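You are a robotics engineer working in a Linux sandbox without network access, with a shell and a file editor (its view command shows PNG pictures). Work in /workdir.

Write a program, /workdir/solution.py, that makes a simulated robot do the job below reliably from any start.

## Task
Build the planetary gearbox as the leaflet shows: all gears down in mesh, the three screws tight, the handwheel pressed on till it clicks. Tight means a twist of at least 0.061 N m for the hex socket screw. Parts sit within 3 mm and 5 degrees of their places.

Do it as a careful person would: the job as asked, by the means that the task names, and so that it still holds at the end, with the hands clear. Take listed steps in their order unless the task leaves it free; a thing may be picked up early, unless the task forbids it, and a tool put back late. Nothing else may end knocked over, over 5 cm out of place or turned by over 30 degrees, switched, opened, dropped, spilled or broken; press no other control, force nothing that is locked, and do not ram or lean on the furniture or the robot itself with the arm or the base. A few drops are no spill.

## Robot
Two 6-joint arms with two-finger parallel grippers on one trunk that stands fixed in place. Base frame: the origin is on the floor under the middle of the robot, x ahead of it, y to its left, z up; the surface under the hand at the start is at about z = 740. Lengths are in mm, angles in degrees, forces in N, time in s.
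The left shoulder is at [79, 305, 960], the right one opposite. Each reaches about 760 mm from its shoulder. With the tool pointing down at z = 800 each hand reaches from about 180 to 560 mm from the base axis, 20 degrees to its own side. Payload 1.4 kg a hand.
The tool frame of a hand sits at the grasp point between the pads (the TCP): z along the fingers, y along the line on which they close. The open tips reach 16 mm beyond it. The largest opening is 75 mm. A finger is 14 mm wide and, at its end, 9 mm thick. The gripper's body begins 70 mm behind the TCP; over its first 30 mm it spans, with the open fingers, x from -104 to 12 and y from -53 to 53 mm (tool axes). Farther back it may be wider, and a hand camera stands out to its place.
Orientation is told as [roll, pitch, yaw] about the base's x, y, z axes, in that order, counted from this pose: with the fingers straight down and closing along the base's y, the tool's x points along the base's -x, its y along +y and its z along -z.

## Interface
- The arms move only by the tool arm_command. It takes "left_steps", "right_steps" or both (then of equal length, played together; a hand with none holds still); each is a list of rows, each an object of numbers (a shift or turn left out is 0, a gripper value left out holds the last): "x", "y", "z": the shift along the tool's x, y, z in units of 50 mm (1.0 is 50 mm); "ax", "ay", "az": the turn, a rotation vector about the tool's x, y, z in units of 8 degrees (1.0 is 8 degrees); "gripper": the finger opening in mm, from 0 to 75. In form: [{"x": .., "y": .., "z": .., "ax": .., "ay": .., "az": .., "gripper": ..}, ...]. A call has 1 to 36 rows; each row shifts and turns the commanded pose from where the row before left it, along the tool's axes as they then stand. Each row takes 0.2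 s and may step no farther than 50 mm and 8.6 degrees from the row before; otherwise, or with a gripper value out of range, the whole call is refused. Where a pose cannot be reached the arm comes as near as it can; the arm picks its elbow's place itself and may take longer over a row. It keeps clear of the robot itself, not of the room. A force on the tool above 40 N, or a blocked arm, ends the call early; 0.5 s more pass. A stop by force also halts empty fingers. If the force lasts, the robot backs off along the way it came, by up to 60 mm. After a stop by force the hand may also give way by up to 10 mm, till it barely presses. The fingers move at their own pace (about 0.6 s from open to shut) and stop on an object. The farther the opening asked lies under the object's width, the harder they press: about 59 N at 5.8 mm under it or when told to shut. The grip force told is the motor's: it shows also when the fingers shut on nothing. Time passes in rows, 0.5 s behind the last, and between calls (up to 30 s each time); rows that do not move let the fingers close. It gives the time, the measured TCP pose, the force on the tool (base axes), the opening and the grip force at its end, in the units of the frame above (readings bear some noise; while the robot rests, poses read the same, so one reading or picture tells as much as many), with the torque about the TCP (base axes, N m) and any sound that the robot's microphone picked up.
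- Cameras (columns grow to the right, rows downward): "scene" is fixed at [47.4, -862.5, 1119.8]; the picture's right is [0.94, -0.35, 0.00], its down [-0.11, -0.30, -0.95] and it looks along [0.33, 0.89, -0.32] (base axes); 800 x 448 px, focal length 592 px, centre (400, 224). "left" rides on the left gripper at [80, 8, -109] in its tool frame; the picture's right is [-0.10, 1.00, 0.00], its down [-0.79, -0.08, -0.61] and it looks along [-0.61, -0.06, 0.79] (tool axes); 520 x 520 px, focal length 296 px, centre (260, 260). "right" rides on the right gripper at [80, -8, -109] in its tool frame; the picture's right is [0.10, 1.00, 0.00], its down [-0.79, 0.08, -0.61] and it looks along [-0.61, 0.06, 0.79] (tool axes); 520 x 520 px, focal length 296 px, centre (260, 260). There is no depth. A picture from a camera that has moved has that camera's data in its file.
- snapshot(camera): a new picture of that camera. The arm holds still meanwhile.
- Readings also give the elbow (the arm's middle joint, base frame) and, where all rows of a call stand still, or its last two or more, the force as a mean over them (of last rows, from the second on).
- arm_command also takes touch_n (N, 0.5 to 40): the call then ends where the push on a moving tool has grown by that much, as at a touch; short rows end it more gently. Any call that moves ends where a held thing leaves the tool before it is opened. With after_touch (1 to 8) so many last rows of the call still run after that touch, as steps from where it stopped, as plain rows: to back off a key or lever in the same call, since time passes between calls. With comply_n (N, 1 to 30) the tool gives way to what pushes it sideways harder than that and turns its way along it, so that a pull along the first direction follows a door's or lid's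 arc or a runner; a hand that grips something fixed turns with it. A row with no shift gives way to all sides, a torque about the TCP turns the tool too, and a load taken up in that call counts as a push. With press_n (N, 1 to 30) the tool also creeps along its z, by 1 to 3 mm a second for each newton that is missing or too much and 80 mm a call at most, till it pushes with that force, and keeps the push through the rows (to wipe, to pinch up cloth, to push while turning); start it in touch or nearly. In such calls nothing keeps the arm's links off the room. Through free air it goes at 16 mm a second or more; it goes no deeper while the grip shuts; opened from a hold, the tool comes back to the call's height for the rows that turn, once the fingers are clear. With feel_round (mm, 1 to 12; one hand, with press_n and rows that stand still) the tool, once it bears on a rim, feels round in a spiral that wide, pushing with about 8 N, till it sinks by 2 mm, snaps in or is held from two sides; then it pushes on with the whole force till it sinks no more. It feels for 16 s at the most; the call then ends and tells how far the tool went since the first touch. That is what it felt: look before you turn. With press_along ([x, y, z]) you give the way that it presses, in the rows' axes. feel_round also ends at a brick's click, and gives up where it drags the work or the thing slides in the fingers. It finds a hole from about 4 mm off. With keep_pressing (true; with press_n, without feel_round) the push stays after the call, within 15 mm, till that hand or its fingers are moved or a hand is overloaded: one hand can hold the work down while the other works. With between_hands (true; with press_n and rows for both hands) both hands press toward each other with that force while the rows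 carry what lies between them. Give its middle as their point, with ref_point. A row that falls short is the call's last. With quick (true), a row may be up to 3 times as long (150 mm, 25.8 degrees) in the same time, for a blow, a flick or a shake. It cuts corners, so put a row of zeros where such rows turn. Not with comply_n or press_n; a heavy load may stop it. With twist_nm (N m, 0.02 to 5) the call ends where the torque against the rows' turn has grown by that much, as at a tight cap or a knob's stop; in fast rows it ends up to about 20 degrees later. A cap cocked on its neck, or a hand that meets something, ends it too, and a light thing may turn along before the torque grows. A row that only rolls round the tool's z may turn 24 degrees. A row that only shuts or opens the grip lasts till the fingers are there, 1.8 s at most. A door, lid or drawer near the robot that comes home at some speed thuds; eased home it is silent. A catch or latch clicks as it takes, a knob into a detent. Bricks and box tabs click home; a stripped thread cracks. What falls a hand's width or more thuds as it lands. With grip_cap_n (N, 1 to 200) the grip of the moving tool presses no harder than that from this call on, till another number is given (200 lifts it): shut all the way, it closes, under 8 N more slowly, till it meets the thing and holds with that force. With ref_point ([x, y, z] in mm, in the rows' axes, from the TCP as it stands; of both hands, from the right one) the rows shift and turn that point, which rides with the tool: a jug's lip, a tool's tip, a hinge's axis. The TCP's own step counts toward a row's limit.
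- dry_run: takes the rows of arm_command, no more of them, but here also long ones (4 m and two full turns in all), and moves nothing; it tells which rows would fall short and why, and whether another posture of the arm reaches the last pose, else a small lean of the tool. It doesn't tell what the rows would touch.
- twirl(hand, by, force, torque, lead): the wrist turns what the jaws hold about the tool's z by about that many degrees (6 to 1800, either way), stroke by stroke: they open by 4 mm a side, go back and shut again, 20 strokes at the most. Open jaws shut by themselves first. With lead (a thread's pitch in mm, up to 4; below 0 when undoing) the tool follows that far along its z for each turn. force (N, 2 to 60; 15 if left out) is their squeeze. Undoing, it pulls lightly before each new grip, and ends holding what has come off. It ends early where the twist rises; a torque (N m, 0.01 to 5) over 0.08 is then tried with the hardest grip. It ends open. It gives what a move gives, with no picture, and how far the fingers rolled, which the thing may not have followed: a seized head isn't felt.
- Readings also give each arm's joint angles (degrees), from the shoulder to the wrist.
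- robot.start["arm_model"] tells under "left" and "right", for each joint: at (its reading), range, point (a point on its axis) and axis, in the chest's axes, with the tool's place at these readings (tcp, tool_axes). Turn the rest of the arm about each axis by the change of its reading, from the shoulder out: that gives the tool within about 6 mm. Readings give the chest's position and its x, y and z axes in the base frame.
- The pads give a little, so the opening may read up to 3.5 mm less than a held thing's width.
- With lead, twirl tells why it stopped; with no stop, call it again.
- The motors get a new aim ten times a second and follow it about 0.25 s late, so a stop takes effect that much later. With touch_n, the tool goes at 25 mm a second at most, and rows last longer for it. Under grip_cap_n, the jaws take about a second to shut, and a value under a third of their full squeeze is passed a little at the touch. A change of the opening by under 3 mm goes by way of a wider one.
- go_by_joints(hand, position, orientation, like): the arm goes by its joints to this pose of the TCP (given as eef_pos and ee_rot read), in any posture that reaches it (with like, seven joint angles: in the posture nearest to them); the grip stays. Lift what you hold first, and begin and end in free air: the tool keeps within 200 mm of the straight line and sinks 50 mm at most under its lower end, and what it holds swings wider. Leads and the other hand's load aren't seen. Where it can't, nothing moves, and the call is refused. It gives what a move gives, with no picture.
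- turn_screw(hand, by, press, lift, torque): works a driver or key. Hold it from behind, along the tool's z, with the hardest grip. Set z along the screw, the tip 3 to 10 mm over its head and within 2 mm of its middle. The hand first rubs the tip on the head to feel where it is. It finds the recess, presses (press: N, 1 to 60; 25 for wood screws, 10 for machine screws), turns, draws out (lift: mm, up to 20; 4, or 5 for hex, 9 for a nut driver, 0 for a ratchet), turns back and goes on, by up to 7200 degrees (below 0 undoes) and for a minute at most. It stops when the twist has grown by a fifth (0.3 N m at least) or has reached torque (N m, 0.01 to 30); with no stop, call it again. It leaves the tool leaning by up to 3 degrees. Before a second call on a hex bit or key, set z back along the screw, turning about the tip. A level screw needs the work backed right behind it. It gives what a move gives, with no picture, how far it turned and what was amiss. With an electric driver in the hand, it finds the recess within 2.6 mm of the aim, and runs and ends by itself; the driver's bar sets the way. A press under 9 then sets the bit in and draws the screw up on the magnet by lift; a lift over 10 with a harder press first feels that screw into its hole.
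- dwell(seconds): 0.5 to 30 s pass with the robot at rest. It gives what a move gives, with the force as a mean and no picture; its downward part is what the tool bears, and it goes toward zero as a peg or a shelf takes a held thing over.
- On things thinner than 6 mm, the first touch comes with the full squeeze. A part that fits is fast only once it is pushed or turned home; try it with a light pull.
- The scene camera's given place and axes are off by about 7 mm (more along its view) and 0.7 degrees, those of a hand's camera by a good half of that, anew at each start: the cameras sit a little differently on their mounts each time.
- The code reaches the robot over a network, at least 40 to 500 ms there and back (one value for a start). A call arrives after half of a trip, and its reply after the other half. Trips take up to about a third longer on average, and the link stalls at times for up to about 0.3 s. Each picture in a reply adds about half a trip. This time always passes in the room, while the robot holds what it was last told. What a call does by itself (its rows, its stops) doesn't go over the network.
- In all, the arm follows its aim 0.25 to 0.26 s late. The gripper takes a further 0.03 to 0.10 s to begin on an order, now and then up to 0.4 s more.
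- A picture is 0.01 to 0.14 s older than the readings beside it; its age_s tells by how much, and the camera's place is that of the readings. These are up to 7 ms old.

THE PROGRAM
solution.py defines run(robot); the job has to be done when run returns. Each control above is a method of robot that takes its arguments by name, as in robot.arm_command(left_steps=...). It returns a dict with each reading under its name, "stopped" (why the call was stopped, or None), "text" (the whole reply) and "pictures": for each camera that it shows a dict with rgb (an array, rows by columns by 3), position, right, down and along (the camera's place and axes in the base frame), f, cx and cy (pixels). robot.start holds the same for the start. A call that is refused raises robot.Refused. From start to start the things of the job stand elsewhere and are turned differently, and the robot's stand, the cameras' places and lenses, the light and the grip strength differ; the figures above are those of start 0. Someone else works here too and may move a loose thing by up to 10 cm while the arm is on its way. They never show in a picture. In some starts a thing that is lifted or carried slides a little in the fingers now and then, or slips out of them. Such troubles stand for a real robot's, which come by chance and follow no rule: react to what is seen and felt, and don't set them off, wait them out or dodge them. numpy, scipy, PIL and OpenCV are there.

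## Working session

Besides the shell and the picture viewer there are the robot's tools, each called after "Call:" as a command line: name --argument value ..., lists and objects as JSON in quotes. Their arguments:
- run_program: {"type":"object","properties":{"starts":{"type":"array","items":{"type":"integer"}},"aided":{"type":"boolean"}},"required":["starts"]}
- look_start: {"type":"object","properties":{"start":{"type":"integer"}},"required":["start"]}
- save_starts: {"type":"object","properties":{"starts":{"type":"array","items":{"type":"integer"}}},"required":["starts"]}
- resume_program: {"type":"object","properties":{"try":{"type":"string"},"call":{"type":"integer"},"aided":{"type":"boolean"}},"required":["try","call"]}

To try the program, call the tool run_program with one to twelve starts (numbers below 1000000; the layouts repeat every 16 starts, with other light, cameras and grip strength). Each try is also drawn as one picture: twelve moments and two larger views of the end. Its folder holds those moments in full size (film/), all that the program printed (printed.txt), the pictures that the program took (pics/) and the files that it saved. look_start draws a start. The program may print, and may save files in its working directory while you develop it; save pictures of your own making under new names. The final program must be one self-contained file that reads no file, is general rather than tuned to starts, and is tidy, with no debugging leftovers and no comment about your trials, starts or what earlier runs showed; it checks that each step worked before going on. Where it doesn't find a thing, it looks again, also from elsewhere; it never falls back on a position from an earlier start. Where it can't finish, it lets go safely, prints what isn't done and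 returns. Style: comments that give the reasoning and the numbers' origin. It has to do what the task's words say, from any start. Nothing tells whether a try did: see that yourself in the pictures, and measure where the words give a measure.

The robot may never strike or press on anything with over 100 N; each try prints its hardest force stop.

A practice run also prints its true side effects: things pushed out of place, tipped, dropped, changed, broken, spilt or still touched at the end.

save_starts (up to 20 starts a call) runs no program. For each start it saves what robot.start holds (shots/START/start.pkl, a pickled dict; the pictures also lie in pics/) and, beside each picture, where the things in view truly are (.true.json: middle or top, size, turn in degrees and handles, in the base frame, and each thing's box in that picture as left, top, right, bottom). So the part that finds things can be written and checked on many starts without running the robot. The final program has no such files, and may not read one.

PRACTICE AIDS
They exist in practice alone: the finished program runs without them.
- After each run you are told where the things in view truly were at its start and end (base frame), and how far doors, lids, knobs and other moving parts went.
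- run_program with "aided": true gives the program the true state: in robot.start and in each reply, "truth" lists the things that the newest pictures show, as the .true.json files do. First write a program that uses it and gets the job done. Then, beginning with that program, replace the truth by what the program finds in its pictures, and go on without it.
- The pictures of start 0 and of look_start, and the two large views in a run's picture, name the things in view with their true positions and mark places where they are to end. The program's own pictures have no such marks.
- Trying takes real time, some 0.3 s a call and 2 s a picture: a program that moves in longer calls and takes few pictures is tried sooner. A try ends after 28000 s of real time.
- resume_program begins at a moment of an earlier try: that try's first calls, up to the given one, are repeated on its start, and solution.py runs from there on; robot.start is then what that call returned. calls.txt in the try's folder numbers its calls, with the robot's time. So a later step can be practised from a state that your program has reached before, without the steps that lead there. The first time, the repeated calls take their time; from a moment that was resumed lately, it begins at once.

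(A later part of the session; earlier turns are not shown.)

```bash
cd /workdir; cat src/10_head.py src/60_job.py
```

```text
"""Build the planetary gearbox with two soft arms and their hand cameras."""
from contextlib import suppress
from functools import lru_cache
from itertools import groupby, product

import cv2
import numpy as np
from scipy.ndimage import map_coordinates
from scipy.optimize import least_squares
from scipy.spatial.transform import Rotation

TABLE = 740.0                   # height of the bench, from the robot's description
UP = np.array([0.0, 0.0, 1.0])
TIP = 16.0                      # the fingertips lie this far beyond the TCP


class Trouble(Exception):
    """A step did not work; the text says which."""


# ---------------------------------------------------------------- geometry

def about(axis, degrees):
    """Rotation matrix about x, y or z (0, 1, 2); for an array of angles, one matrix each."""
    c, s = np.cos(np.radians(degrees)), np.sin(np.radians(degrees))
    i, j = (axis + 1) % 3, (axis + 2) % 3
    R = np.zeros(np.shape(degrees) + (3, 3))
    R[..., axis, axis], R[..., i, i], R[..., j, j], R[..., i, j], R[..., j, i] = 1, c, c, -s, s
    return R


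def rx(degrees):
    return about(0, degrees)


def ry(degrees):
    return about(1, degrees)


def rz(degrees):
    return about(2, degrees)


def turn(vector):
    """Rotation matrix of a rotation vector in degrees."""
    return cv2.Rodrigues(np.radians(np.asarray(vector, float)))[0]


def turn_vector(matrix):
    return Rotation.from_matrix(matrix).as_rotvec(degrees=True)


DOWN = np.diag([-1.0, 1.0, -1.0])       # tool axes at roll = pitch = yaw = 0


def tool_axes(yaw, lean=0.0):
    """Tool axes with a level closing line; a lean above 0 points the fingers away from the camera."""
    return rz(yaw) @ ry(-lean) @ DOWN


def wrap(angle, period=360.0):
    return (angle + period / 2) % period - period / 2


def heading(vector):
    return np.degrees(np.arctan2(vector[1], vector[0]))


def polar(radius, angle, z=0.0):
    angle = np.radians(angle)
    return np.stack(np.broadcast_arrays(radius * np.cos(angle), radius * np.sin(angle), z), -1)


def circle(radius, z=0.0, count=48):
    return polar(radius, np.arange(count) * 360.0 / count, z)


def flat(vector):
    """Length of the level part of a vector."""
    return float(np.hypot(vector[0], vector[1]))


def shortened(shift, most):
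    return shift * min(1.0, most / max(flat(shift), 1e-6))


class Pose:
    """Place and axes (columns) of a tool, a camera or a part."""

    def __init__(self, place, axes=np.eye(3)):
        self.p = np.array(place, float)
        self.R = np.array(axes, float)

    def __matmul__(self, other):
        return Pose(self.at(other.p), self.R @ other.R)

    def at(self, points):
        return np.asarray(points, float) @ self.R.T + self.p

    def inverse(self):
        return Pose(-self.R.T @ self.p, self.R.T)

    def moved(self, shift, rotation=(0, 0, 0)):
        """Shifted, and turned about its own origin; both along the outer axes."""
        return Pose(self.p + shift, turn(rotation) @ self.R)

    @property
    def yaw(self):
        return heading(self.R[:, 0])


# -------------------------------------------------------------- kinematics
# Link lengths taken from robot.start["arm_model"]; they give the read pose within 0.2 mm.
SHOULDER_OUT, UPPER_ARM, FOREARM, FOREARM_SIDE, WRIST = 20.2, 264.0, 245.0, 60.0, 73.8
TCP_FROM_WRIST = np.array([44.1, 0.0, 166.6])
# The joints' ranges; the elbow is kept from stretching fully, where it has no hold on the reach.
LOWEST = np.array([-148.0, -88.0, 24.0, -88.0, 2.0, -118.0])
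HIGHEST = np.array([173.0, 118.0, 175.0, 88.0, 178.0, 118.0])


def shoulder(side):
    """Where the first axis passes the shoulder's height; side is 1 for right, -1 for left."""
    return np.array([60.0, -300.0 * side, 960.0])


def forward(q, side):
    """The tool's pose at these joint angles; rows of angles give rows of places and axes."""
    q = np.transpose(q)
    R = rz(side * q[0])
    p = shoulder(side) + R @ [SHOULDER_OUT, 0, 0]
    for angle, link in ((q[1], [0, 0, UPPER_ARM]), (q[2], [-FOREARM_SIDE, 0, FOREARM]), (q[3], [0, 0, WRIST])):
        R = R @ ry(angle)
        p = p + R @ link
    R = R @ rx(side * (q[4] - 90)) @ rz(side * q[5])
    return Pose(p + R @ TCP_FROM_WRIST, R)


def inverse(pose, side):
    """Elbow-up joint angles for a tool pose, or None beyond reach."""
    wrist = pose.p - pose.R @ TCP_FROM_WRIST - shoulder(side)
    swing = heading(wrist)
    wrist, rest = rz(-swing) @ wrist, rz(-swing) @ pose.R
    pitch = np.degrees(np.arctan2(rest[0, 2], rest[2, 2])) % 360
    rest = ry(-pitch) @ rest
    sway = np.degrees(np.arctan2(-rest[1, 2], rest[2, 2]))
    roll = heading((rx(-sway) @ rest)[:, 0])
    x, _, z = wrist - [SHOULDER_OUT, 0, 0] - ry(pitch) @ [0, 0, WRIST]
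    forearm = np.hypot(FOREARM, FOREARM_SIDE)
    cosine = (x * x + z * z - UPPER_ARM ** 2 - forearm ** 2) / (2 * UPPER_ARM * forearm)
    if abs(cosine) > 1:
        return None
    bend = np.arccos(cosine)
    upper = np.degrees(np.arctan2(x, z) - np.arctan2(forearm * np.sin(bend), UPPER_ARM + forearm * cosine))
    elbow = np.degrees(bend + np.arctan2(FOREARM_SIDE, FOREARM))
    return np.array([side * swing, upper, elbow, pitch - upper - elbow, 90 + side * sway, side * roll])


def leeway(q):
    """Degrees left to the nearest end of a joint's range."""
    return -90.0 if q is None else float(min(np.min(q - LOWEST), np.min(HIGHEST - q)))


# ---------------------------------------------------------------- the bench

class Thing:
    """A part and where it is: on the bench, or once it is built in, in the base's frame."""

    def __init__(self, kind, pose):
        self.kind, self.pose = kind, pose
        self.askew = False          # it does not lie flat, so it cannot be built in as it is taken
        self.pegged = False         # a bearing that sits on a peg of the board
        self.turned = 0.0           # degrees that a screw has been driven in
        self.tight = False
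        self.tried = []             # the hands and leans with which it was turned before


# Wide pictures are taken from these places of the right hand (x, y, yaw); the left hand's are mirrored.
LOOKOUTS = ((250, -130, 25), (390, -90, 25), (440, -250, 0), (400, -400, -15), (250, -380, -10))
OTHER_LOOKOUTS = ((280, -230, 0), (310, -70, 50), (430, -150, -30), (470, -300, 45), (410, -430, 35), (300, -450, 15))


class Survey:
    """Calibrates the arms, and keeps track of where everything is."""

    def __init__(self, robot):
        self.robot = robot
        self.hands = [Hand(robot, "right"), Hand(robot, "left")]
        self.start_views = {hand: View(hand, robot.start["pictures"][hand.name]) for hand in self.hands}
        self.views = []                 # the wide pictures in which parts are looked for
        self.base = self.board = self.bench = self.area = None
        self.loose, self.built, self.failed_picks = [], [], []

    def placed(self, kind):
        return [thing for thing in self.built if thing.kind is kind]

    def room(self, without=None):
        room = Room(self.bench.backdrop, self.base, self.board)
        for thing in self.loose:
            if thing is not without:
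                room.add_part(thing.kind, thing.pose)
        for thing in self.built:
            if thing is not without:
                room.add_part(thing.kind, self.base @ thing.pose)
        return room

    def handle(self):
        """A solid that covers the key's handle."""
        return self.board.at(list(product((-39, 39), (-13, 13), (HANDLE_BOTTOM - 3, HANDLE_TOP + 3))))

    def dark_solids(self, thing):
        """Solids that cover what stands near a screw and could pass for a piece of it."""
        board = list(product(np.add(BOARD_SIDES[:2], (-2, 2)), np.add(BOARD_SIDES[2:], (-2, 2)), (0, BOARD_TOP)))
        solids = [self.handle(), self.board.at(board), self.board.at(np.vstack([circle(13, 0), circle(13, HOLDER_TOP)])),
                  self.base.at(np.vstack([circle(DISC_RADIUS + 2, 0), circle(DISC_RADIUS + 2, DISC_TOP)]))]
        near = [other for other in self.loose if other is not thing and flat(other.pose.p - thing.pose.p) < 100]
        return solids + [solid for other in near if other.kind is not KEEPER for solid in other.kind.solids(other.pose, 1.5)]

    @staticmethod
    def parking(hand):
        return Pose([270, -380 * hand.side, 950], tool_axes(0))

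    def park(self, hand):
        here = hand.pose
        if here.p[2] < 900:
            hand.go(within_reach(hand, Pose([*here.p[:2], 925], here.R)))
        hand.go(self.parking(hand), step=45, rest=0)

    def first_look(self, hand):
        """Wide pictures from the bench's near edge, where nothing tall stands; they also show the fingers."""
        views = [self.start_views[hand]]
        for x, y, yaw in ((265, 380, -10), (265, 260, 0), (275, 140, 15)):
            hand.go(Pose([x, -y * hand.side, 935], tool_axes(yaw * hand.side)), step=45, rest=2)
            views.append(hand.look())
        hand.gains = wood_gains(views)
        hand.fingers = views[0], finger_edges(views)
        calibrate([hand], Pose([0, 0, TABLE]))
        self.views += views
        return views

    def wide_look(self, hand, lookouts, height=945):
        """Pictures of the bench from above, with shut fingers, which hide less."""
        views = []
        for x, y, yaw in lookouts:
            pose = within_reach(hand, Pose([x, y * hand.side, height], tool_axes(yaw * hand.side, 3)))
            hand.go(pose, step=45, grip=0, rest=2)
            views.append(hand.look())
        self.views += views
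        return views

    def sight_base(self, view, near=None):
        """Add a view of the bare base to its hand's calibration, if it shows well."""
        view.update()
        place, score = spot_base(view, near, 260 if near is None else 120)
        base = fit_base(view, Pose(place), doubt=10, tilt_doubt=3, find_yaw=True) if score > 0.45 else None
        if base is None or base.posts_seen < 2 or base.rim_points < 45:
            return False
        view.hand.sightings.append((view.q, view.camera.inverse() @ base))
        self.base = calibrate([hand for hand in self.hands if hand.sightings], self.base or
                              Pose([*base.p[:2], TABLE], rz(base.yaw)))
        return True

    def study_base(self, hand):
        """Look at the base from several sides and heights, which tells the arm's joint offsets apart."""
        for swing, ahead, height, lean in ((0, 20, 170, 0), (-50, 40, 130, 0), (-85, 30, 90, 0), (0, 45, 90, 0),
                                           (50, 40, 130, 0), (85, 30, 90, 0), (0, -20, 150, 20)):
            pose = vantage(hand, self.base.p, swing, ahead, height, lean)
            if pose is not None:
                hand.go(pose, grip=75, rest=2)
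                self.views.append(hand.look())
                self.sight_base(self.views[-1], self.base.p)
                note("base", hand.name, swing, pose.p, len(hand.sightings), hand.offsets, self.base.p, self.base.yaw)

    def survey(self):
        """The readings are off by degrees, so both arms are first calibrated against the base and the parts."""
        self.park(self.hands[1])
        for hand in self.hands:
            any(self.sight_base(view) for view in self.first_look(hand)[::-1])
            if self.base is None and hand is self.hands[-1]:
                any(self.sight_base(view) for view in self.wide_look(hand, OTHER_LOOKOUTS))
            self.park(hand)
        if self.base is None:
            any(self.sight_base(view) for view in self.wide_look(self.hands[0], OTHER_LOOKOUTS))
        if self.base is None:
            raise Trouble("the base was not found")
        for hand in self.hands:
            self.study_base(hand)
            self.wide_look(hand, LOOKOUTS)
            self.park(hand)
        for view in self.views:
            view.update()
        keep("survey", dict(state=freeze(self), views=[frozen_view(v) for v in self.views]))
        self.refine()
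        self.bench = Bench(self.views)

    def refine(self):
        """Parts that show from several places carry the calibration over to the rest of the bench."""
        marks = []
        for kind in (SUN, PLANET, RING, KEEPER, SCREW, HANDWHEEL):
            for best in self.seen(kind, TABLE, 30)[:kind.count]:
                marks.append([(pose.view, pose.at([0, 0, kind.middle])) for pose in best.group if pose.share > 0.8])
        self.base = calibrate(self.hands, self.base, [mark for mark in marks if len(mark) > 1])
        for view in self.views:
            view.update()

    def seen(self, kind, z, within):
        return agree([pose for view in self.views for pose in sightings(view, kind, z)], within)

    def take_stock(self):
        """Find the board and the loose parts in the wide pictures."""
        bearings = self.seen(BEARING, TABLE + BOARD_TOP, 12)
        self.board = self.find_board(bearings[:3]) or self.board
        if self.board is None:
            raise Trouble("the board with the key was not found")
        self.loose = []
        for kind in sorted(PARTS, key=lambda kind: -kind.radius):
            found = [Thing(kind, pose) for pose in self.seen(kind, TABLE, 10 + kind.radius / 4)
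                     if self.plausible(kind, pose)]
            if kind is BEARING:
                found += [self.bearing_at(pose) for pose in bearings if self.room().on_board(pose.p)]
            if kind is SCREW:
                found = [self.judged(thing) for thing in found[:12]]
            kept = []
            for thing in sorted(found, key=self.credit, reverse=True):
                if all(flat(thing.pose.p - other.pose.p) > 12 for other in kept):
                    kept.append(thing)
            self.loose += [thing for thing in kept if self.credit(thing)][:kind.count - len(self.placed(kind))]
        if self.area is None:           # where the parts lay at first, the bench is known to be free for them
            self.area = cv2.convexHull(np.float32([thing.pose.p[:2] for thing in self.loose] + [self.base.p[:2]]))
        [note("stock", thing.kind.name, thing.pose.p, thing.pose.weight, thing.pose.yaw) for thing in self.loose]

    def peg_near(self, place):
        """The top of the nearest peg's shoulder."""
        return min(self.board.at([[*peg, PEG_SHOULDER] for peg in PEGS]), key=lambda peg: flat(peg - place))

    def bearing_at(self, pose):
        """A bearing that lies beside a peg is 17 mm from it; one that seems much nearer sits on it."""
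        thing, peg = Thing(BEARING, pose), self.peg_near(pose.p)
        if flat(peg - pose.p) < 11:
            thing.pegged, pose.p = True, peg
        return thing

    def judged(self, thing):
        """What a supposed screw turns out to be; one that many views showed counts for more."""
        kind, pose = judge_screw(self.views, thing.pose, self.dark_solids(thing))
        pose.weight *= min(0.5 + thing.pose.weight / 4, 1)
        return Thing(kind, pose)

    def failures_at(self, thing):
        """How often nothing could be taken from a thing's place; it may only look like a part."""
        return sum(flat(place - thing.pose.p) < 12 for place in self.failed_picks)

    def credit(self, thing):
        """How much speaks for a supposed part. Nobody moves one more than 10 cm, though it may roll on."""
        astray = 0 if self.area is None else -self.inside(thing.pose.p)
        return thing.pose.weight * 0.4 ** self.failures_at(thing) * ramp(astray, 170, 100) ** 3

    def inside(self, place):
        """How far a place lies inside the area that the parts took up at first."""
        return cv2.pointPolygonTest(self.area, (float(place[0]), float(place[1])), True)

    def plausible(self, kind, pose):
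        """Pegs, holes and posts look like screws, but no part lies inside another thing."""
        return self.room().gaps(pose.at([[0, 0, 1.0]]))[0] > 0 and (kind.radius > 12 or len(pose.group) > 1)

    def find_board(self, bearings):
        """The board's pose, from the key's red handle and then from the board's own dark edges and pegs."""
        handles = self.seen(HANDLE, TABLE + HANDLE_BOTTOM, 25)
        if not handles or not (bearings or self.board):
            return None
        handle = handles[0]
        toward = self.board.at([0, 100, 0]) if self.board else np.median([pose.p for pose in bearings], 0)
        guess = Pose([*handle.p[:2], TABLE], rz(handle.yaw + (0 if handle.inverse().at(toward)[1] > 0 else 180)))
        corners = guess.at(np.column_stack([box(*BOARD_SIDES), np.zeros(4)]))
        views = [view for view in self.views if view.shows(corners).sum() > 2]
        fits = []
        for view in sorted(views, key=lambda view: flat(view.camera.p - guess.p))[:4]:
            image, mask = view.tinted(dark), view.free_of([HANDLE.hull(handle)]).astype(np.float32)
            pose = BOARD.match(view, image, mask, guess, 20, 2.0, np.arange(-8, 8.1, 2))
            fits.append(BOARD.match(view, image, mask, pose, 3, 1.0, [-1, 0, 1]))
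        fits = [pose for pose in fits if pose.score > 0.4]
        note("board", guess.p, guess.yaw, [(f.p, f.yaw, f.score) for f in fits])
        if not fits:
            return self.board or guess
        return Pose(np.median([pose.p for pose in fits], 0),
                    guess.R @ rz(np.median([wrap(pose.yaw - guess.yaw) for pose in fits])))

    def see_base(self, view, doubt=4.0, guess=None):
        """Correct the base's pose from a view; False if it is not there."""
        hidden, keepers, near = view.hand.load(view.tool), self.placed(KEEPER), guess or self.base
        covers = [thing.kind.hull(near @ thing.pose, 1.5) for thing in self.placed(RING) + keepers]
        options = dict(doubt=doubt, posts=not keepers, find_yaw=guess is not None)
        base = by_disc = fit_base(view, near, hidden + covers, **options)
        if self.placed(RING) and (base is None or keepers and base.rim_points < 30):
            # The ring gear shows where the disc's rim does not, but it lies up to 1.5 mm off the middle.
            arms = [arm for keeper in keepers for arm in KEEPER.solids(near @ keeper.pose)]
            base = fit_base(view, near, hidden + arms, rims=RING_RIMS, **options) or by_disc
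        note(" base", None if base is None else (base.p - self.base.p, wrap(base.yaw - self.base.yaw), base.R[:2, 2] * 57.3, base.rim_points, base.posts_seen), "RING" * (base is not by_disc))
        if base is None or abs(base.p[2] - TABLE) > 8:
            return False
        yaw = base.yaw
        for keeper in keepers:          # it hides the posts, and tells the base's turn in their stead
            pose = BUILT_KEEPER.fit(view, base @ keeper.pose, 3, hidden, any_yaw=False)
            if pose.score < 0.55 or abs(wrap(pose.yaw - base.yaw, 120)) > 3:
                pose = BUILT_KEEPER.fit(view, base @ keeper.pose, 3, hidden)
            note(" keeper", (base.inverse() @ pose).p, wrap(pose.yaw - base.yaw, 120), pose.score, pose.share)
            if pose.score < (0.3 if abs(wrap(pose.yaw - base.yaw, 120)) < 3 else 0.45):
                return False
            yaw = pose.yaw
            if base is not by_disc:
                base = base.moved(pose.p - base.at(keeper.pose.p))
        # The base looks the same every 120 degrees; it is taken to have turned the least.
        self.base = base @ Pose([0, 0, 0], rz(self.base.yaw + wrap(yaw - self.base.yaw, 120) - base.yaw))
        return True

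    def find_base(self, views):
        """Look for the base in these views, also where it may have been pushed to."""
        spots = [(*spot_base(view, self.base.p, 130, laden=True), view) for view in views]
        for place, score, view in sorted(spots, key=lambda spot: -spot[1])[:4]:
            note(" spot", place - self.base.p, score)
            if score > 0.35 and self.see_base(view, 12, Pose(place, self.base.R)):
                return True
        return False

    def look_again(self, closer):
        """Forget where the loose things were, and find them anew; first from where the trouble was."""
        self.views = [hand.look() for hand in self.hands]
        for hand in self.hands:
            self.park(hand)
        for hand in self.hands:
            self.wide_look(hand, LOOKOUTS)
            self.wide_look(hand, OTHER_LOOKOUTS, 920 if closer else 945)
            self.park(hand)
        keep(f"look{int(self.hands[1].reply['time_s'])}", dict(state=freeze(self), views=[frozen_view(v) for v in self.views], built=[(t.kind.name, t.pose.p, t.pose.R) for t in self.built]))
        self.find_base(self.views)
        self.take_stock()
```

```bash
cd /workdir; ls runs/036_start214 | head; awk '$0 ~ /156[0-9]\./' runs/036_start214/calls.txt | cut -c1-300 | head -20; sed -n 685,716p runs/036_start214/log.txt | cut -c1-250; sed -n 91,100p runs/036_start217/log.txt | cut -c1-250;  sed -n 126,128p runs/036_start217/log.txt | cut -c1-250; sed -n 155,176p runs/036_start217/log.txt | cut -c1-250
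```

```text
calls.txt
film
film.png
log.txt
look1622.pkl
look685.pkl
pics
printed.txt
snaps.pkl
solution.py
947 1560.2 s go_by_joints
948 1562.6 s arm_command
949 1562.7 s snapshot
950 1564.4 s arm_command
951 1565.2 s arm_command
952 1567.0 s arm_command
953 1567.1 s snapshot
954 1567.2 s snapshot
955 1568.7 s arm_command
   # 126 head
 base [-0.8 -0.2 0.2] -0.00 [-0.0 0.0] 51 0 
 keeper [0.6 -0.1 26.5] 0.22 0.75 0.54
  regrip [-0.2 0.2 -0.9] 5.18 88.74 [0.4 -0.2 1.3] t 1483.40
   stroke 0.00 21.05 21.00  0.04 6.80 44.90
   # 127 head
 base [0.1 -0.0 0.0] 0.00 [-0.0 0.1] 50 0 
 keeper [0.6 -0.1 26.5] -0.05 0.75 0.54
  regrip [-0.5 -0.3 -0.0] 6.02 88.69 [0.3 0.5 1.3] t 1494.00
   stroke 21.05 20.95 21.00  0.09 6.60 44.20
   # 128 head
 base [-0.8 -0.3 -0.0] 0.00 [-0.0 0.0] 50 0 
 keeper [0.6 -0.1 26.5] 0.27 0.76 0.54
  regrip [0.3 1.4 0.4] 6.35 88.96 [-0.6 -0.3 1.5] t 1504.70
   stroke 42.00 21.23 21.00  0.03 6.70 44.00
   # 129 head
 base [-0.1 0.1 -0.2] -0.00 [-0.0 0.0] 50 0 
 keeper [0.7 -0.1 26.5] -0.03 0.75 0.54
  regrip [0.3 0.4 -0.2] 5.92 88.93 [0.3 0.8 2.0] t 1515.20
   stroke 63.23 21.04 21.00  0.08 6.60 43.90
   # 130 head
 base [0.1 0.2 0.3] 0.00 [-0.0 0.0] 51 0 
 keeper [0.7 -0.1 26.5] 0.06 0.75 0.55
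  regrip [0.4 -0.2 0.0] 5.79 88.99 [0.4 0.2 0.9] t 1525.50
   stroke 84.26 20.92 21.00  0.08 5.90 42.10
   # 131 head
 base [-0.3 -0.2 0.0] -0.00 [-0.0 0.1] 48 0 
 keeper [0.6 -0.1 26.5] 0.11 0.75 0.53
  regrip [-1.2 -0.5 -0.6] 5.09 89.10 [0.2 -0.7 1.0] t 1536.20
   stroke 105.19 20.95 21.00  0.04 6.90 42.50
   # 132 head
 base [-0.0 -0.3 0.0] 0.00 [-0.0 0.1] 53 0 
== bearing [492.7 -357.6 752.0] direct right 0 2.61 0.19 2.80 2.07 t 227.60
 pegs 34.18 35.89 0.80 False
 refind bearing [-1.0 -1.7 0.0] 0.00 0.93 1.00 False
   # 12 find
 touch [0.2 0.1 -0.3] [-0.2 -0.5 0.2] [-0.1 -0.5 6.0] 10.46 0
 pegs 29.51 32.22 -0.00 False
 refind bearing [4.7 -4.5 0.0] 0.00 0.18 0.90 False
   # 13 find
!! trouble the bearing is not where it was
 spot [-3.0 3.9 -0.5] 1.00
== bearing [479.6 -405.4 752.0] direct right -14 12.09 0.23 14.24 12.41 t 320.60
  cut stopped in row 7 (right hand): the force on the tool passed its limit at 41 N (the readings are from after the stop); the commanded pose is now the measured one 
!! trouble stopped in row 7 (right hand): the force on the tool passed its limit at 41 N (the readings are from after the stop); the commanded pose is now the measured one
== bearing [479.3 -406.0 752.0] direct right -14 7.66 0.17 9.80 7.97 t 433.40
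 touch [-0.1 0.4 -0.6] [-0.3 0.2 0.0] [-3.2 1.3 8.3] 10.38 0
 pegs 64.05 64.91 0.40 False
 refind bearing [-0.0 -2.2 0.0] 0.00 0.90 1.00 False
   # 14 find
 at grasp [-2.3 0.9 -0.5]
 at grasp [-0.1 0.4 0.5]
 shut 20.80 51.10 [0.1 0.2 -0.3]
   # 15 held
 held [-2.6 -0.1 17.8] [1.3 0.2 0.0] 0.00 0.88 0.81 20.80
   # 16 held
 held [-2.3 -0.0 17.9] [-0.3 0.1 -0.0] 0.00 0.84 0.81 20.50
 base [-2.5 -0.6 -0.4] -0.37 [0.3 -0.0] 98 3 
   # 17 held
 held [-2.3 -0.0 17.9] [0.0 0.0 -0.0] 0.00 0.85 0.81 20.50
 base [-0.4 0.1 0.2] -0.49 [0.3 0.1] 101 2 
 @ trial [1.0 0.6 31.0 0.7 -0.1 0.0] [0.4 0.5 0.5 -0.4 0.0 0.0]
 @ in [-0.3 -0.4 24.1 0.0 0.0 0.1] [1.5 0.4 0.8] aside [0.0 0.0 0.0] -0.50 0 0.40
 @ on [0.8 -0.3 9.6 0.1 -0.3 0.5] [2.3 -1.1 7.8]
 base [0.3 0.1 0.9] -0.03 [0.2 0.2] 103 3 
   # 18 after
 built bearing [0.5 -0.0 0.0] -0.00 0.88 1.00
```

```bash
cd /workdir; awk '$2>=318 && $2<=335' runs/036_start217/calls.txt | cut -c1-200; cat runs/036_start217/printed.txt | cut -c1-200; for s in 210 211 213 214 215 216 217 218 219 220 221 223; do echo -n "$s: "; grep "^== bearing" runs/036_start$s/log.txt | awk '{printf "%s/%s/%s ", $6,$8,$9}'; echo; done
```

```text
178 318.9 s arm_command
179 319.3 s snapshot
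180 320.6 s arm_command
A step failed: the bearing is not where it was.
A step failed: stopped in row 7 (right hand): the force on the tool passed its limit at 41 N (the readings are from after the stop); the commanded pose is now the measured one.
The gearbox is built.
210: direct/0/0.06 direct/0/0.37 direct/0/6.54 
211: direct/0/0.40 direct/0/0.10 direct/0/0.79 
213: direct/0/0.03 direct/0/0.00 direct/-7/2.22 direct/0/0.00 
214: direct/0/0.01 direct/0/0.00 direct/-7/1.71 
215: direct/0/0.00 direct/0/0.00 direct/0/3.50 
216: direct/0/0.02 direct/0/0.00 direct/-7/0.15 direct/-14/0.72 
217: direct/0/0.09 direct/0/0.01 direct/0/2.61 direct/-14/12.09 direct/-14/7.66 
218: direct/0/0.15 direct/0/0.00 direct/0/1.78 
219: direct/0/0.44 direct/0/0.00 direct/0/3.78 
220: direct/7/0.83 direct/0/0.12 direct/7/0.00 relay/0/4.21 direct/0/0.04 
221: direct/0/0.00 direct/0/0.00 direct/-14/1.02 
223: direct/0/0.13 direct/0/0.11 direct/7/0.23 
```

```bash
cd /workdir; python3 dev/strip.py /tmp/final.py; awk 'length>120 {print FILENAME":"FNR": "length": "$0}' src/*.py | grep -v -E "^\S+ [0-9]+: +\[?(note|snap|keep)\(" 
```

```text
undefined set()
2362 lines; over 120: 23 over 130: 5
src/30_parts.py:160: 123:         tops, sides, _ = np.linalg.lstsq(np.column_stack([faces[used], support[used]]), patch[window][used], rcond=None)[0]
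src/30_parts.py:200: 125: PLANET = Kind("planet", 3, blue, gear(18, [(15.1, 1.9), (18, 1.55), (19.2, 0.6)], [(15.1, 1.15), (16.6, 0.45), (18.2, 0.25)],
src/30_parts.py:202: 131: SUN = Kind("sun gear", 1, yellow, gear(12, [(9.4, 1.5), (12, 1.35), (13.6, 0.65)], [(9.4, 1.2), (11.4, 0.6), (12.9, 0.3)], 14, 0.9)
src/30_parts.py:204: 126: RING = Kind("ring gear", 1, orange, gear(48, [(46.4, 2.3), (48, 1.75), (50.5, 0.85)], [(47.1, 2.7), (48.6, 2.4), (50.5, 1.2)],
src/30_parts.py:215: 121: SCREW = Kind("screw", 3, dark, [(0, 0.7, [disc(1.6)], 1, 1), (0.7, 1.4, [disc(2.1)], 1, 1), (1.4, 10, [disc(2.5)], 1, 1),
src/30_parts.py:283: 131:         if 0.4 < length < (3.3 if kind.count > 1 else 1.7) and len(patch) > 0.03 * size ** 2 and flat(place - view.camera.p) < 620:
src/30_parts.py:317: 123:         guesses = [guess for guess in hunches(view, kind, z) if kind is HANDLE or surroundings(view, kind, guess)[1] > 0.4]
src/30_parts.py:367: 122:     grainy = np.median(np.hstack([sample(view.tinted(grain), surroundings(view, kind, pose)[0]) for view in views] + [0]))
src/40_hand.py:13: 121: BODY_CORNERS = np.array([[x, y, z] for x in (12, -104) for y in (-53, 53) for z in (-70, -100)] + [[96, 0, -122]], float)
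src/50_room.py:7: 121:     return np.vstack([np.linspace(a, b, 2 + int(np.linalg.norm(b - a) / spacing)) for a, b in zip(corners, corners[1:])])
src/50_room.py:12: 128: FINGER_BOXES = ((-7, 9, TIP), (-32, 9, 3.7), (-44, 11, -8.6), (-58, 16, -21), (-75, 21, -33), (-94, 26, -45.5), (-104, 26, -58))
src/50_room.py:91: 126:         return BOARD_SIDES[0] + margin < x < BOARD_SIDES[1] - margin and BOARD_SIDES[2] + margin < y < BOARD_SIDES[3] - margin
src/55_grasp.py:126: 126:     return cheapest([(aslant + scraping + twist(hand, pose @ hold), pose) for pose in alike(thing.kind, thing.pose)], cost_of)
src/60_job.py:52: 121:         solids = [self.handle(), self.board.at(board), self.board.at(np.vstack([circle(13, 0), circle(13, HOLDER_TOP)])),
src/60_job.py:55: 125:         return solids + [solid for other in near if other.kind is not KEEPER for solid in other.kind.solids(other.pose, 1.5)]
src/65_work.py:17: 131: SEARCH = [(0, 0), (-0.4, 0), (0, -0.6), (-0.8, 0), (0.7, 0), (0, 0.7), (0, -1.4), (-1.4, 0), (0, 1.4), (1.4, 0), (-2.1, 0), (0, 0)]
src/65_work.py:148: 126:         if all(min(map(flat, rim - other.pose.p)) > 10 for other in self.loose if other.kind is SCREW and other is not thing):
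src/65_work.py:211: 125:         free = [Pose(place, axes) for place in places if all(flat(thing.pose.p - place) > 10 for thing in self.placed(kind))]
src/65_work.py:221: 124:             grasps = [((lean / 10) ** 2, (hand, holding(PLANET, 0, lean))) for hand, lean in product(self.hands, LEANS[:5])]
src/65_work.py:268: 131:             fitting = [(((lean - 45) / 4) ** 2, (hand, lean, way)) for hand, lean, way in grasps if lean >= LYING_LEAN and not way]
src/65_work.py:270: 121:             fitting = [((lean / 10) ** 2, (hand, lean, way)) for hand, lean, way in grasps if abs(lean) <= BUILDING_LEAN]
src/65_work.py:500: 131:         thing = min(things, key=lambda thing: (self.failures_at(thing), thing.kind is not LYING, flat(thing.pose.p - self.base.p)))
src/65_work.py:678: 130:         return [f"{count} x {name} to put in" for count, name in missing if count] + [f"{slack} x screw to tighten"] * (slack > 0)
```

```bash
cd /workdir; sed -n '180,190p' runs/036_start217/calls.txt; cat src/20_view.py | head -370
```

```text
180 320.6 s arm_command
181 351.9 s arm_command
182 355.7 s arm_command
183 358.0 s arm_command
184 359.0 s go_by_joints
185 361.2 s arm_command
186 361.5 s snapshot
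187 362.0 s snapshot
188 363.6 s arm_command
189 367.4 s arm_command
190 368.7 s arm_command

# ---------------------------------------------------------------- pictures

def camera_mount(side):
    """The hand camera in the tool frame as the description gives it (axes: right, down, along)."""
    axes = np.array([[0.0975 * side, 0.9952, 0.0], [-0.787, 0.077 * side, -0.612], [-0.6092, 0.0597 * side, 0.7908]])
    return Pose([80.0, -8.0 * side, -109.0], Rotation.from_matrix(axes.T).as_matrix())


# A finger's outline as its camera sees it: x, distance from the pad's face, z (measured in pictures).
FINGER_OUTLINE = np.array([[-20.61, 0.15, -1.23], [-4.64, 0.0, 15.72], [5.51, 0.09, 16.0],
                           [6.07, 2.66, 16.86], [6.18, 7.56, -10.99], [6.49, 10.21, -18.13]])
FINGER_ROOT = np.array([[7.0, 25.0, -53.0], [7.0, 0.0, -66.0], [-100.0, 0.0, -66.0], [-62.0, 0.0, -38.0]])
BODY_EDGE = np.array([[9.0, -66.0, -54.0], [9.0, 66.0, -54.0], [25.0, 50.0, -125.0], [25.0, -50.0, -125.0]])


def blur(image, sigma):
    return cv2.GaussianBlur(image, (0, 0), sigma)


def ramp(value, low, high):
    """0 at low, 1 at high, straight in between."""
    return np.clip((value - low) / (high - low), 0, 1)


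def sample(image, pixels):
    return map_coordinates(image, [pixels[..., 1], pixels[..., 0]], order=1, mode="constant", cval=np.nan)


def edge_search(image, pixels, normals, reach):
    """The steepest rise in brightness along each normal: where it is, and how steep."""
    steps = np.arange(-reach - 1, reach + 1.01, 0.5)
    profile = sample(image, pixels[:, None] + normals[:, None] * steps[:, None])
    rise = profile[:, 2:] - profile[:, :-2]
    outside = np.isnan(rise).any(1)
    rise, steps = np.nan_to_num(rise), steps[1:-1]
    best = np.clip(np.argmax(rise, 1), 1, len(steps) - 2)
    a, b, c = (rise[np.arange(len(best)), best + k] for k in (-1, 0, 1))
    offset = steps[best] + 0.5 * np.clip(0.5 * (a - c) / np.minimum(a - 2 * b + c, -1e-6), -1, 1)
    return pixels + normals * offset[:, None], np.where(outside, 0, b)


def peak(scores):
    """Column, row (with fractions) and height of the highest score."""
    row, column = np.unravel_index(np.argmax(scores[1:-1, 1:-1]), scores[1:-1, 1:-1].shape)
    row, column = row + 1, column + 1

    def vertex(a, b, c):
        return float(np.clip(0.5 * (a - c) / min(a - 2 * b + c, -1e-9), -1, 1))
    return (column + vertex(*scores[row, column - 1:column + 2]),
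            row + vertex(*scores[row - 1:row + 2, column]), float(scores[row, column]))


class View:
    """A hand camera's picture. Its pose comes from the joint readings and the hand's calibration."""

    def __init__(self, hand, picture):
        self.hand = hand
        self.raw = picture["rgb"]
        self.focal = picture["f"]
        self.centre = np.array([picture["cx"], picture["cy"]]) - 0.5        # pixel centres count from 0
        axes = Rotation.from_matrix(np.array([picture[key] for key in ("right", "down", "along")]).T)
        told = Pose(picture["position"], axes.as_matrix())
        q = inverse(told @ camera_mount(hand.side).inverse(), hand.side)       # it has more digits than the readings
        self.q = hand.q if q is None else q - [hand.play, 0, 0, 0, 0, 0]
        self.opening = hand.opening
        self.sighted = {}
        self.update()

    @property
    def rgb(self):
        return self.raw * self.hand.gains

    @lru_cache(maxsize=24)
    def tinted(self, tint):
        return tint(self.rgb).astype(np.float32)

    def update(self):
        """Take over the hand's present calibration."""
        self.tool = self.hand.true_pose(self.q)
        self.camera = self.tool @ self.hand.mount
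        self.free = np.ones(self.raw.shape[:2], np.uint8)
        self.blank(self.free, self.tool.at(BODY_EDGE))
        for sign in (1, -1):
            finger = (np.vstack([FINGER_OUTLINE, FINGER_ROOT]) + [0, self.opening / 2, 0]) * [1, sign, 1]
            self.blank(self.free, self.tool.at(finger[:6]))
            self.blank(self.free, self.tool.at(finger[[0, 4, 5, 6, 7, 8, 9]]))
        self.free = cv2.erode(self.free, np.ones((5, 5), np.uint8))

    def project(self, points, camera=None):
        camera = camera or self.camera
        local = (np.asarray(points, float) - camera.p) @ camera.R
        return local[..., :2] / np.maximum(local[..., 2:], 1.0) * self.focal + self.centre

    def locate(self, pixels, z):
        """Where the rays through these pixels meet the level plane at height z."""
        offsets = (np.asarray(pixels, float) - self.centre) / self.focal
        rays = np.concatenate([offsets, np.ones_like(offsets[..., :1])], -1) @ self.camera.R.T
        return self.camera.p + rays * ((z - self.camera.p[2]) / np.minimum(rays[..., 2:], -1e-3))

    def scale(self, point):
        """Pixels per mm at a point."""
        return self.focal / max((point - self.camera.p) @ self.camera.R[:, 2], 1.0)

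    def grazes(self, point):
        """Whether the camera looks at a place so flatly (under 22 degrees) that it cannot tell how far away it is."""
        return self.camera.p[2] - point[2] < 0.4 * flat(point - self.camera.p)

    def blank(self, mask, points):
        """Clear the mask behind the convex hull of the points."""
        pixels = np.clip(self.project(points), -4000, 4000)
        cv2.fillConvexPoly(mask, cv2.convexHull(np.rint(pixels).astype(np.int32)), 0)

    def free_of(self, solids):
        """The part of the picture that neither the gripper nor one of these convex solids hides."""
        mask = self.free.copy()
        for points in solids:
            self.blank(mask, points)
        return mask

    def shows(self, points, mask=None):
        mask = self.free if mask is None else mask
        return np.nan_to_num(sample(mask.astype(np.float32), self.project(np.atleast_2d(points)))) > 0.99

    def from_above(self, image, pose, half, step):
        """The picture as it falls on the x-y plane of a pose; columns go along x, rows along y."""
        ticks = np.arange(-round(half / step), round(half / step) + 1) * step
        x, y = np.meshgrid(ticks, ticks)
        pixels = self.project(pose.at(np.dstack([x, y, 0 * x]))).astype(np.float32)
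        return cv2.remap(image, pixels[..., 0], pixels[..., 1], cv2.INTER_LINEAR)

    def find_pattern(self, image, pose, pattern, reach, step):
        """Best place, within reach of a pose and in its plane, for a pattern sampled at this step."""
        patch = self.from_above(image, pose, len(pattern) // 2 * step + reach, step)
        scores = cv2.matchTemplate(patch, pattern, cv2.TM_CCOEFF_NORMED)
        column, row, score = peak(np.nan_to_num(scores))
        middle = (len(scores) - 1) / 2
        return pose.at([(column - middle) * step, (row - middle) * step, 0]), score


def ring_pattern(levels, half, step, soft=0.5):
    """Concentric rings: levels is a list of (outer radius, brightness), from the inside out."""
    ticks = np.arange(-round(half / step), round(half / step) + 1) * step
    radius = np.hypot(*np.meshgrid(ticks, ticks))
    pattern = np.full(radius.shape, float(levels[0][1]))
    for (edge, inner), (_, outer) in zip(levels, levels[1:]):
        pattern += (outer - inner) * ramp(radius, edge - soft / 2, edge + soft / 2)
    return pattern.astype(np.float32)


# ---------------------------------------------------------------- the base
# Measured in pictures: a disc of 132 x 10 mm with a bevelled edge, three hollow posts 30 mm from
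# its middle that end 28 mm above the bench. The base's own frame lies on the bench, x through a post.
DISC_RADIUS, DISC_TOP, POST_CIRCLE, POST_TOP = 66.0, 10.0, 30.0, 28.0
POST_ANGLES = (0.0, 120.0, 240.0)
DISC_RIMS = np.vstack([circle(65.9, 0, 120), circle(65.9, 9.2, 120), circle(65.1, DISC_TOP, 120)])
RING_RIMS = np.vstack([circle(57, DISC_TOP, 120), circle(57, DISC_TOP + 15, 120)])     # of the ring gear, once it is on
POST_PATTERN = ring_pattern([(2.1, 0.3), (3.4, 1), (99, 0)], 4.35, 0.15)


def outline(view, pose, points):
    """The points on the outline of a convex part, their pixels, and the outward normals there."""
    pixels = view.project(pose.at(points))
    order = cv2.convexHull(pixels.astype(np.float32), returnPoints=False)[:, 0]
    pixels = pixels[order]
    along = np.roll(pixels, -1, 0) - pixels
    along /= np.maximum(np.linalg.norm(along, axis=1, keepdims=True), 1e-9)
    along += np.roll(along, 1, 0)
    normals = along[:, ::-1] * [1, -1] / np.maximum(np.linalg.norm(along, axis=1, keepdims=True), 1e-9)
    return points[order], pixels, normals * np.sign(np.sum(normals * (pixels - pixels.mean(0))))


def post_tops(view, base, mask):
    """The bright rings on top of the posts that show: (point on the base, pixel) each."""
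    grey = view.rgb[..., :2].mean(2)
    found = []
    for angle in POST_ANGLES:
        top = polar(POST_CIRCLE, angle, POST_TOP - 0.6)         # the light catches their bevels
        if view.shows(base.at(top + circle(4.0, 0, 8)), mask).all():
            place, score = view.find_pattern(grey, base @ Pose(top), POST_PATTERN, 2.1, 0.15)
            if score > 0.45:
                found.append((top, view.project(place)))
    return found


def base_yaw(view, base, mask):
    """The turn of the base at which bright rings lie where its posts should begin and end."""
    step, angles, along = 0.5, np.arange(0, 360.0, 0.5), 0
    for z, levels in ((POST_TOP, [(2.1, 0.3), (3.4, 1), (99, 0)]), (DISC_TOP, [(4, 0.5), (6, 1), (99, 0)])):
        patch = view.from_above(view.rgb[..., :2].mean(2), base @ Pose([0, 0, z]), 43, step)
        scores = cv2.matchTemplate(patch, ring_pattern(levels, levels[1][0] + 1.5, step), cv2.TM_CCOEFF_NORMED)
        rings = polar(POST_CIRCLE, angles, z)
        scores = sample(cv2.dilate(scores, np.ones((5, 5))), rings[:, :2] / step + (len(scores) - 1) / 2)
        along = along + scores * view.shows(base.at(rings), mask)
    return angles[np.argmax(blur(np.tile(along.reshape(3, -1).sum(0), 3)[None], 3)[0, 240:480])]


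def rim_edges(view, base, rims, mask, reach):
    """Where the outline of the disc or of the ring gear shows: points on the base, pixels, normals and strengths."""
    r, g, b = np.moveaxis(view.rgb, -1, 0)
    points, pixels, normals = outline(view, base, rims)
    if rims is RING_RIMS:       # only an edge with orange inside and none outside is the ring's
        edges, rise = edge_search(blur(1.15 * g - r, 1.2 if reach > 4 else 0.6), pixels, normals, reach)
        inside, outside = (np.nan_to_num(sample(view.tinted(orange), edges + k * normals)) for k in (-3, 3))
        good = inside > 3 * outside + 4
    else:                       # the disc's has grey inside and wood outside, which stays redder even in shadow
        warmth = blur(r - b, 1.2)
        edges, rise = edge_search(warmth if reach > 4 else blur(r - 0.8 * b, 0.6), pixels, normals, reach)
        inside, outside = (np.nan_to_num(sample(warmth, edges + k * normals)) for k in (-3, 3))
        good = outside > inside + 0.23 * np.abs(outside) + 3
    good &= view.shows(base.at(points), mask) & (rise > 0)
    good &= rise > 0.3 * np.median(np.append(rise[good], 0))
    return points[good], edges[good], normals[good], rise[good]


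def fit_base(view, base, hidden=(), doubt=4.0, tilt_doubt=0.3, posts=True, find_yaw=False, rims=DISC_RIMS):
    """The base's pose in this view, from its outline and from its posts.

    doubt is how far off (mm) the given pose may be. None when the picture does not bear it out.
    """
    mask = cv2.erode(view.free_of(hidden), np.ones((5, 5), np.uint8))
    reaches = [2, 2]
    while reaches[0] < doubt * view.scale(base.p):
        reaches.insert(0, reaches[0] * 1.6)
    guess, tops = base, []
    for count, reach in enumerate(reaches):
        points, edges, normals, rise = rim_edges(view, base, rims, mask, reach)
        if len(points) < 20:
            return None
        if posts and count == len(reaches) - 1:
            if find_yaw:
                turned = base @ Pose([0, 0, 0], rz(base_yaw(view, base, mask)))
                return fit_base(view, turned, hidden, 2, tilt_doubt, rims=rims)
            tops = post_tops(view, base, mask)

        def misfit(x):
            pose = base.moved(x[:3], x[3:])
            rim = np.sum((view.project(pose.at(points)) - edges) * normals, 1)
            marks = [2 * (view.project(pose.at(top)) - pixel) for top, pixel in tops]
            expected = [*pose.R[:2, 2] * 57.3 / tilt_doubt, (pose.p[2] - guess.p[2]) / doubt,
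                        x[5] / (5 if tops else 0.01)]
            return np.concatenate([rim, *marks, np.array(expected) * reach / 4])

        def loss(squares):
            """Stray edges count little; what is expected of the pose always counts in full."""
            grown = 1 + np.where(np.arange(len(squares)) < len(squares) - 4, squares, 0)
            return np.array([np.where(grown > 1, np.log(grown), squares), 1 / grown, (grown > 1) * -1 / grown ** 2])
        fit = least_squares(misfit, np.zeros(6), loss=loss, f_scale=reach / 5)
        base = base.moved(fit.x[:3], fit.x[3:])
    close = np.abs(fit.fun[:len(points)]) < 0.6
    if close.sum() < 20 or np.average(close, weights=rise) < 0.55:      # edges in shadow are faint and stray
        return None
    base.rim_points, base.posts_seen = int(close.sum()), len(tops)
    return base


def spot_base(view, near=None, reach=260, laden=False):
    """Middle of the grey disc in a view, and how well it stands out from the wood."""
    r, b = view.rgb[..., 0] + 8, view.rgb[..., 2] + 8
    inside = view.tinted(wood) == 0 if laden else (b > 0.82 * r) & (r < 1.1 * np.percentile(r, 75))
    signs = np.where(inside, 1.0, -1.0).astype(np.float32) * view.free
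    if near is None:
        near = view.locate(view.centre - [0, 90], TABLE)
    plane, step = Pose([near[0], near[1], TABLE + DISC_TOP]), 3.0
    pattern = ring_pattern([(60, 1), (71, 0), (86, -1.5), (999, 0)], 87, step)
    scores = cv2.matchTemplate(view.from_above(signs, plane, 87 + reach, step), pattern, cv2.TM_CCORR)
    column, row, score = peak(scores / np.abs(pattern).sum())
    middle = (len(scores) - 1) / 2
    return plane.at([(column - middle) * step, (row - middle) * step, -DISC_TOP]), score


# ------------------------------------------------------------- calibration

def finger_points(opening):
    """Points along both fingers' outlines in the tool frame, and the outline's direction at each."""
    points, directions = [], []
    for sign in (1, -1):
        corners = (FINGER_OUTLINE + [0, opening / 2, 0]) * [1, sign, 1]
        for start, end, count in zip(corners, corners[1:], (10, 6, 2, 10, 6)):
            shares = np.linspace(0.2, 0.8, count) if count > 2 else np.array([0.4, 0.6])
            points.append(start + shares[:, None] * (end - start))
            directions.append(np.tile(sign * (end - start), (count, 1)))
    return np.vstack(points), np.vstack(directions)


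def finger_edges(views):
    """Where the open fingers' outlines lie in these views of one hand: points, pixels and normals.

    The fingers keep their place in the picture while the bench goes by, so the median picture shows
    them dark on an even ground.
    """
    view = views[0]
    image = blur(np.median([v.rgb[..., 0] for v in views], 0).astype(np.float32), 0.7)
    points, directions = finger_points(np.mean([v.opening for v in views]))
    mount = camera_mount(view.hand.side)
    along = view.project(points + 0.01 * directions, mount) - view.project(points, mount)
    normals = along[:, ::-1] * [1, -1] / np.linalg.norm(along, axis=1, keepdims=True)
    coarse = blur(np.log(image + 10), 2)
    ticks = np.arange(-14, 14.1, 2)                 # the mounts differ by up to about 10 mm
    shifts = np.stack(np.meshgrid(ticks, ticks, ticks), -1).reshape(-1, 3)
    pixels = view.project(points - shifts[:, None], mount)
    contrast = np.mean(sample(coarse, pixels + 2.5 * normals) - sample(coarse, pixels - 2.5 * normals), 1)
    shift = shifts[np.nanargmax(contrast)]
    for reach in (5, 3, 2):
        edges, rise = edge_search(image, view.project(points - shift, mount), normals, reach)
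        good = rise > 0.3 * np.median(rise)
        shift = least_squares(lambda x: np.sum((view.project(points - x, mount) - edges) * normals, 1)[good],
                              shift, loss="soft_l1", f_scale=0.3).x
    return points[good], edges[good], normals[good]


def calibrate(hands, base, marks=()):
    """Fit each arm's joint offsets and camera mount, and the base's place, to all that was seen.

    marks holds, for each part that several views show, a list of (view, point on the part).
    The expected spreads: joint readings 1.5 degrees, mounts 4 mm and 0.3 degrees (from the
    description); play in the joints leaves 1 mm and 0.2 degrees in each sighting.
    """
    spread = np.tile([1.5] * 6 + [4.0] * 3 + [0.3] * 3, len(hands))
    shown = [(k, view, point) for k, mark in enumerate(marks) for view, point in mark]
    member = np.array([k for k, _, _ in shown], int)
    rays = np.array([view.camera.inverse().at(point) for _, view, point in shown]).reshape(-1, 3)
    heights = np.array([point[2] for _, _, point in shown])
    angles = np.array([view.q for _, view, _ in shown]).reshape(-1, 6)
    sides = np.array([view.hand.side for _, view, _ in shown])
    doubts = 1.0 + (np.linalg.norm(rays, axis=1) / 300) ** 3

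    def cameras(hand, q):
        tools = forward(q + hand.offsets, hand.side)
        return tools.p + tools.R @ hand.mount.p, tools.R @ hand.mount.R

    def unpack(x):
        for k, hand in enumerate(hands):
            own = x[3 + 12 * k:15 + 12 * k]
            hand.offsets, hand.mount = own[:6], camera_mount(hand.side).moved(own[6:9], own[9:])
        return base.moved([x[0], x[1], 0], [0, 0, x[2]])

    def misfit(x):
        moved = unpack(x)
        errors, places = [x[:3] / 100, x[3:] / spread], np.zeros((len(shown), 2))
        for hand in hands:
            view, (points, edges, normals) = hand.fingers
            errors.append(np.sum((view.project(points, hand.mount) - edges) * normals, 1) / 0.5)
            if hand.sightings:
                eyes, axes = cameras(hand, np.array([q for q, _ in hand.sightings]))
                offsets = np.array([seen.p for _, seen in hand.sightings])
                R = moved.R.T @ axes @ np.array([seen.R for _, seen in hand.sightings])
                turned = np.column_stack([R[:, :2, 2] * 57.3, wrap(heading(R[:, :, 0].T), 120)])
                weights = np.minimum(1.0, 200 / np.linalg.norm(offsets, axis=1, keepdims=True))
                errors += [(eyes + np.einsum("nij,nj->ni", axes, offsets) - moved.p) * weights, turned / 0.2 * weights]
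            own = sides == hand.side
            eyes, axes = cameras(hand, angles[own])
            along = np.einsum("nij,nj->ni", axes, rays[own])
            places[own] = (eyes + along * ((heights[own] - eyes[:, 2]) / along[:, 2])[:, None])[:, :2]
        for column in places.T:
            means = np.bincount(member, column / doubts ** 2) / np.bincount(member, 1 / doubts ** 2)
            errors.append((column - means[member]) / doubts)
        return np.concatenate([error.ravel() for error in errors])
    fit = least_squares(misfit, np.zeros(3 + len(spread)), loss="soft_l1", f_scale=1.5, ftol=1e-5)
    return unpack(fit.x)
```

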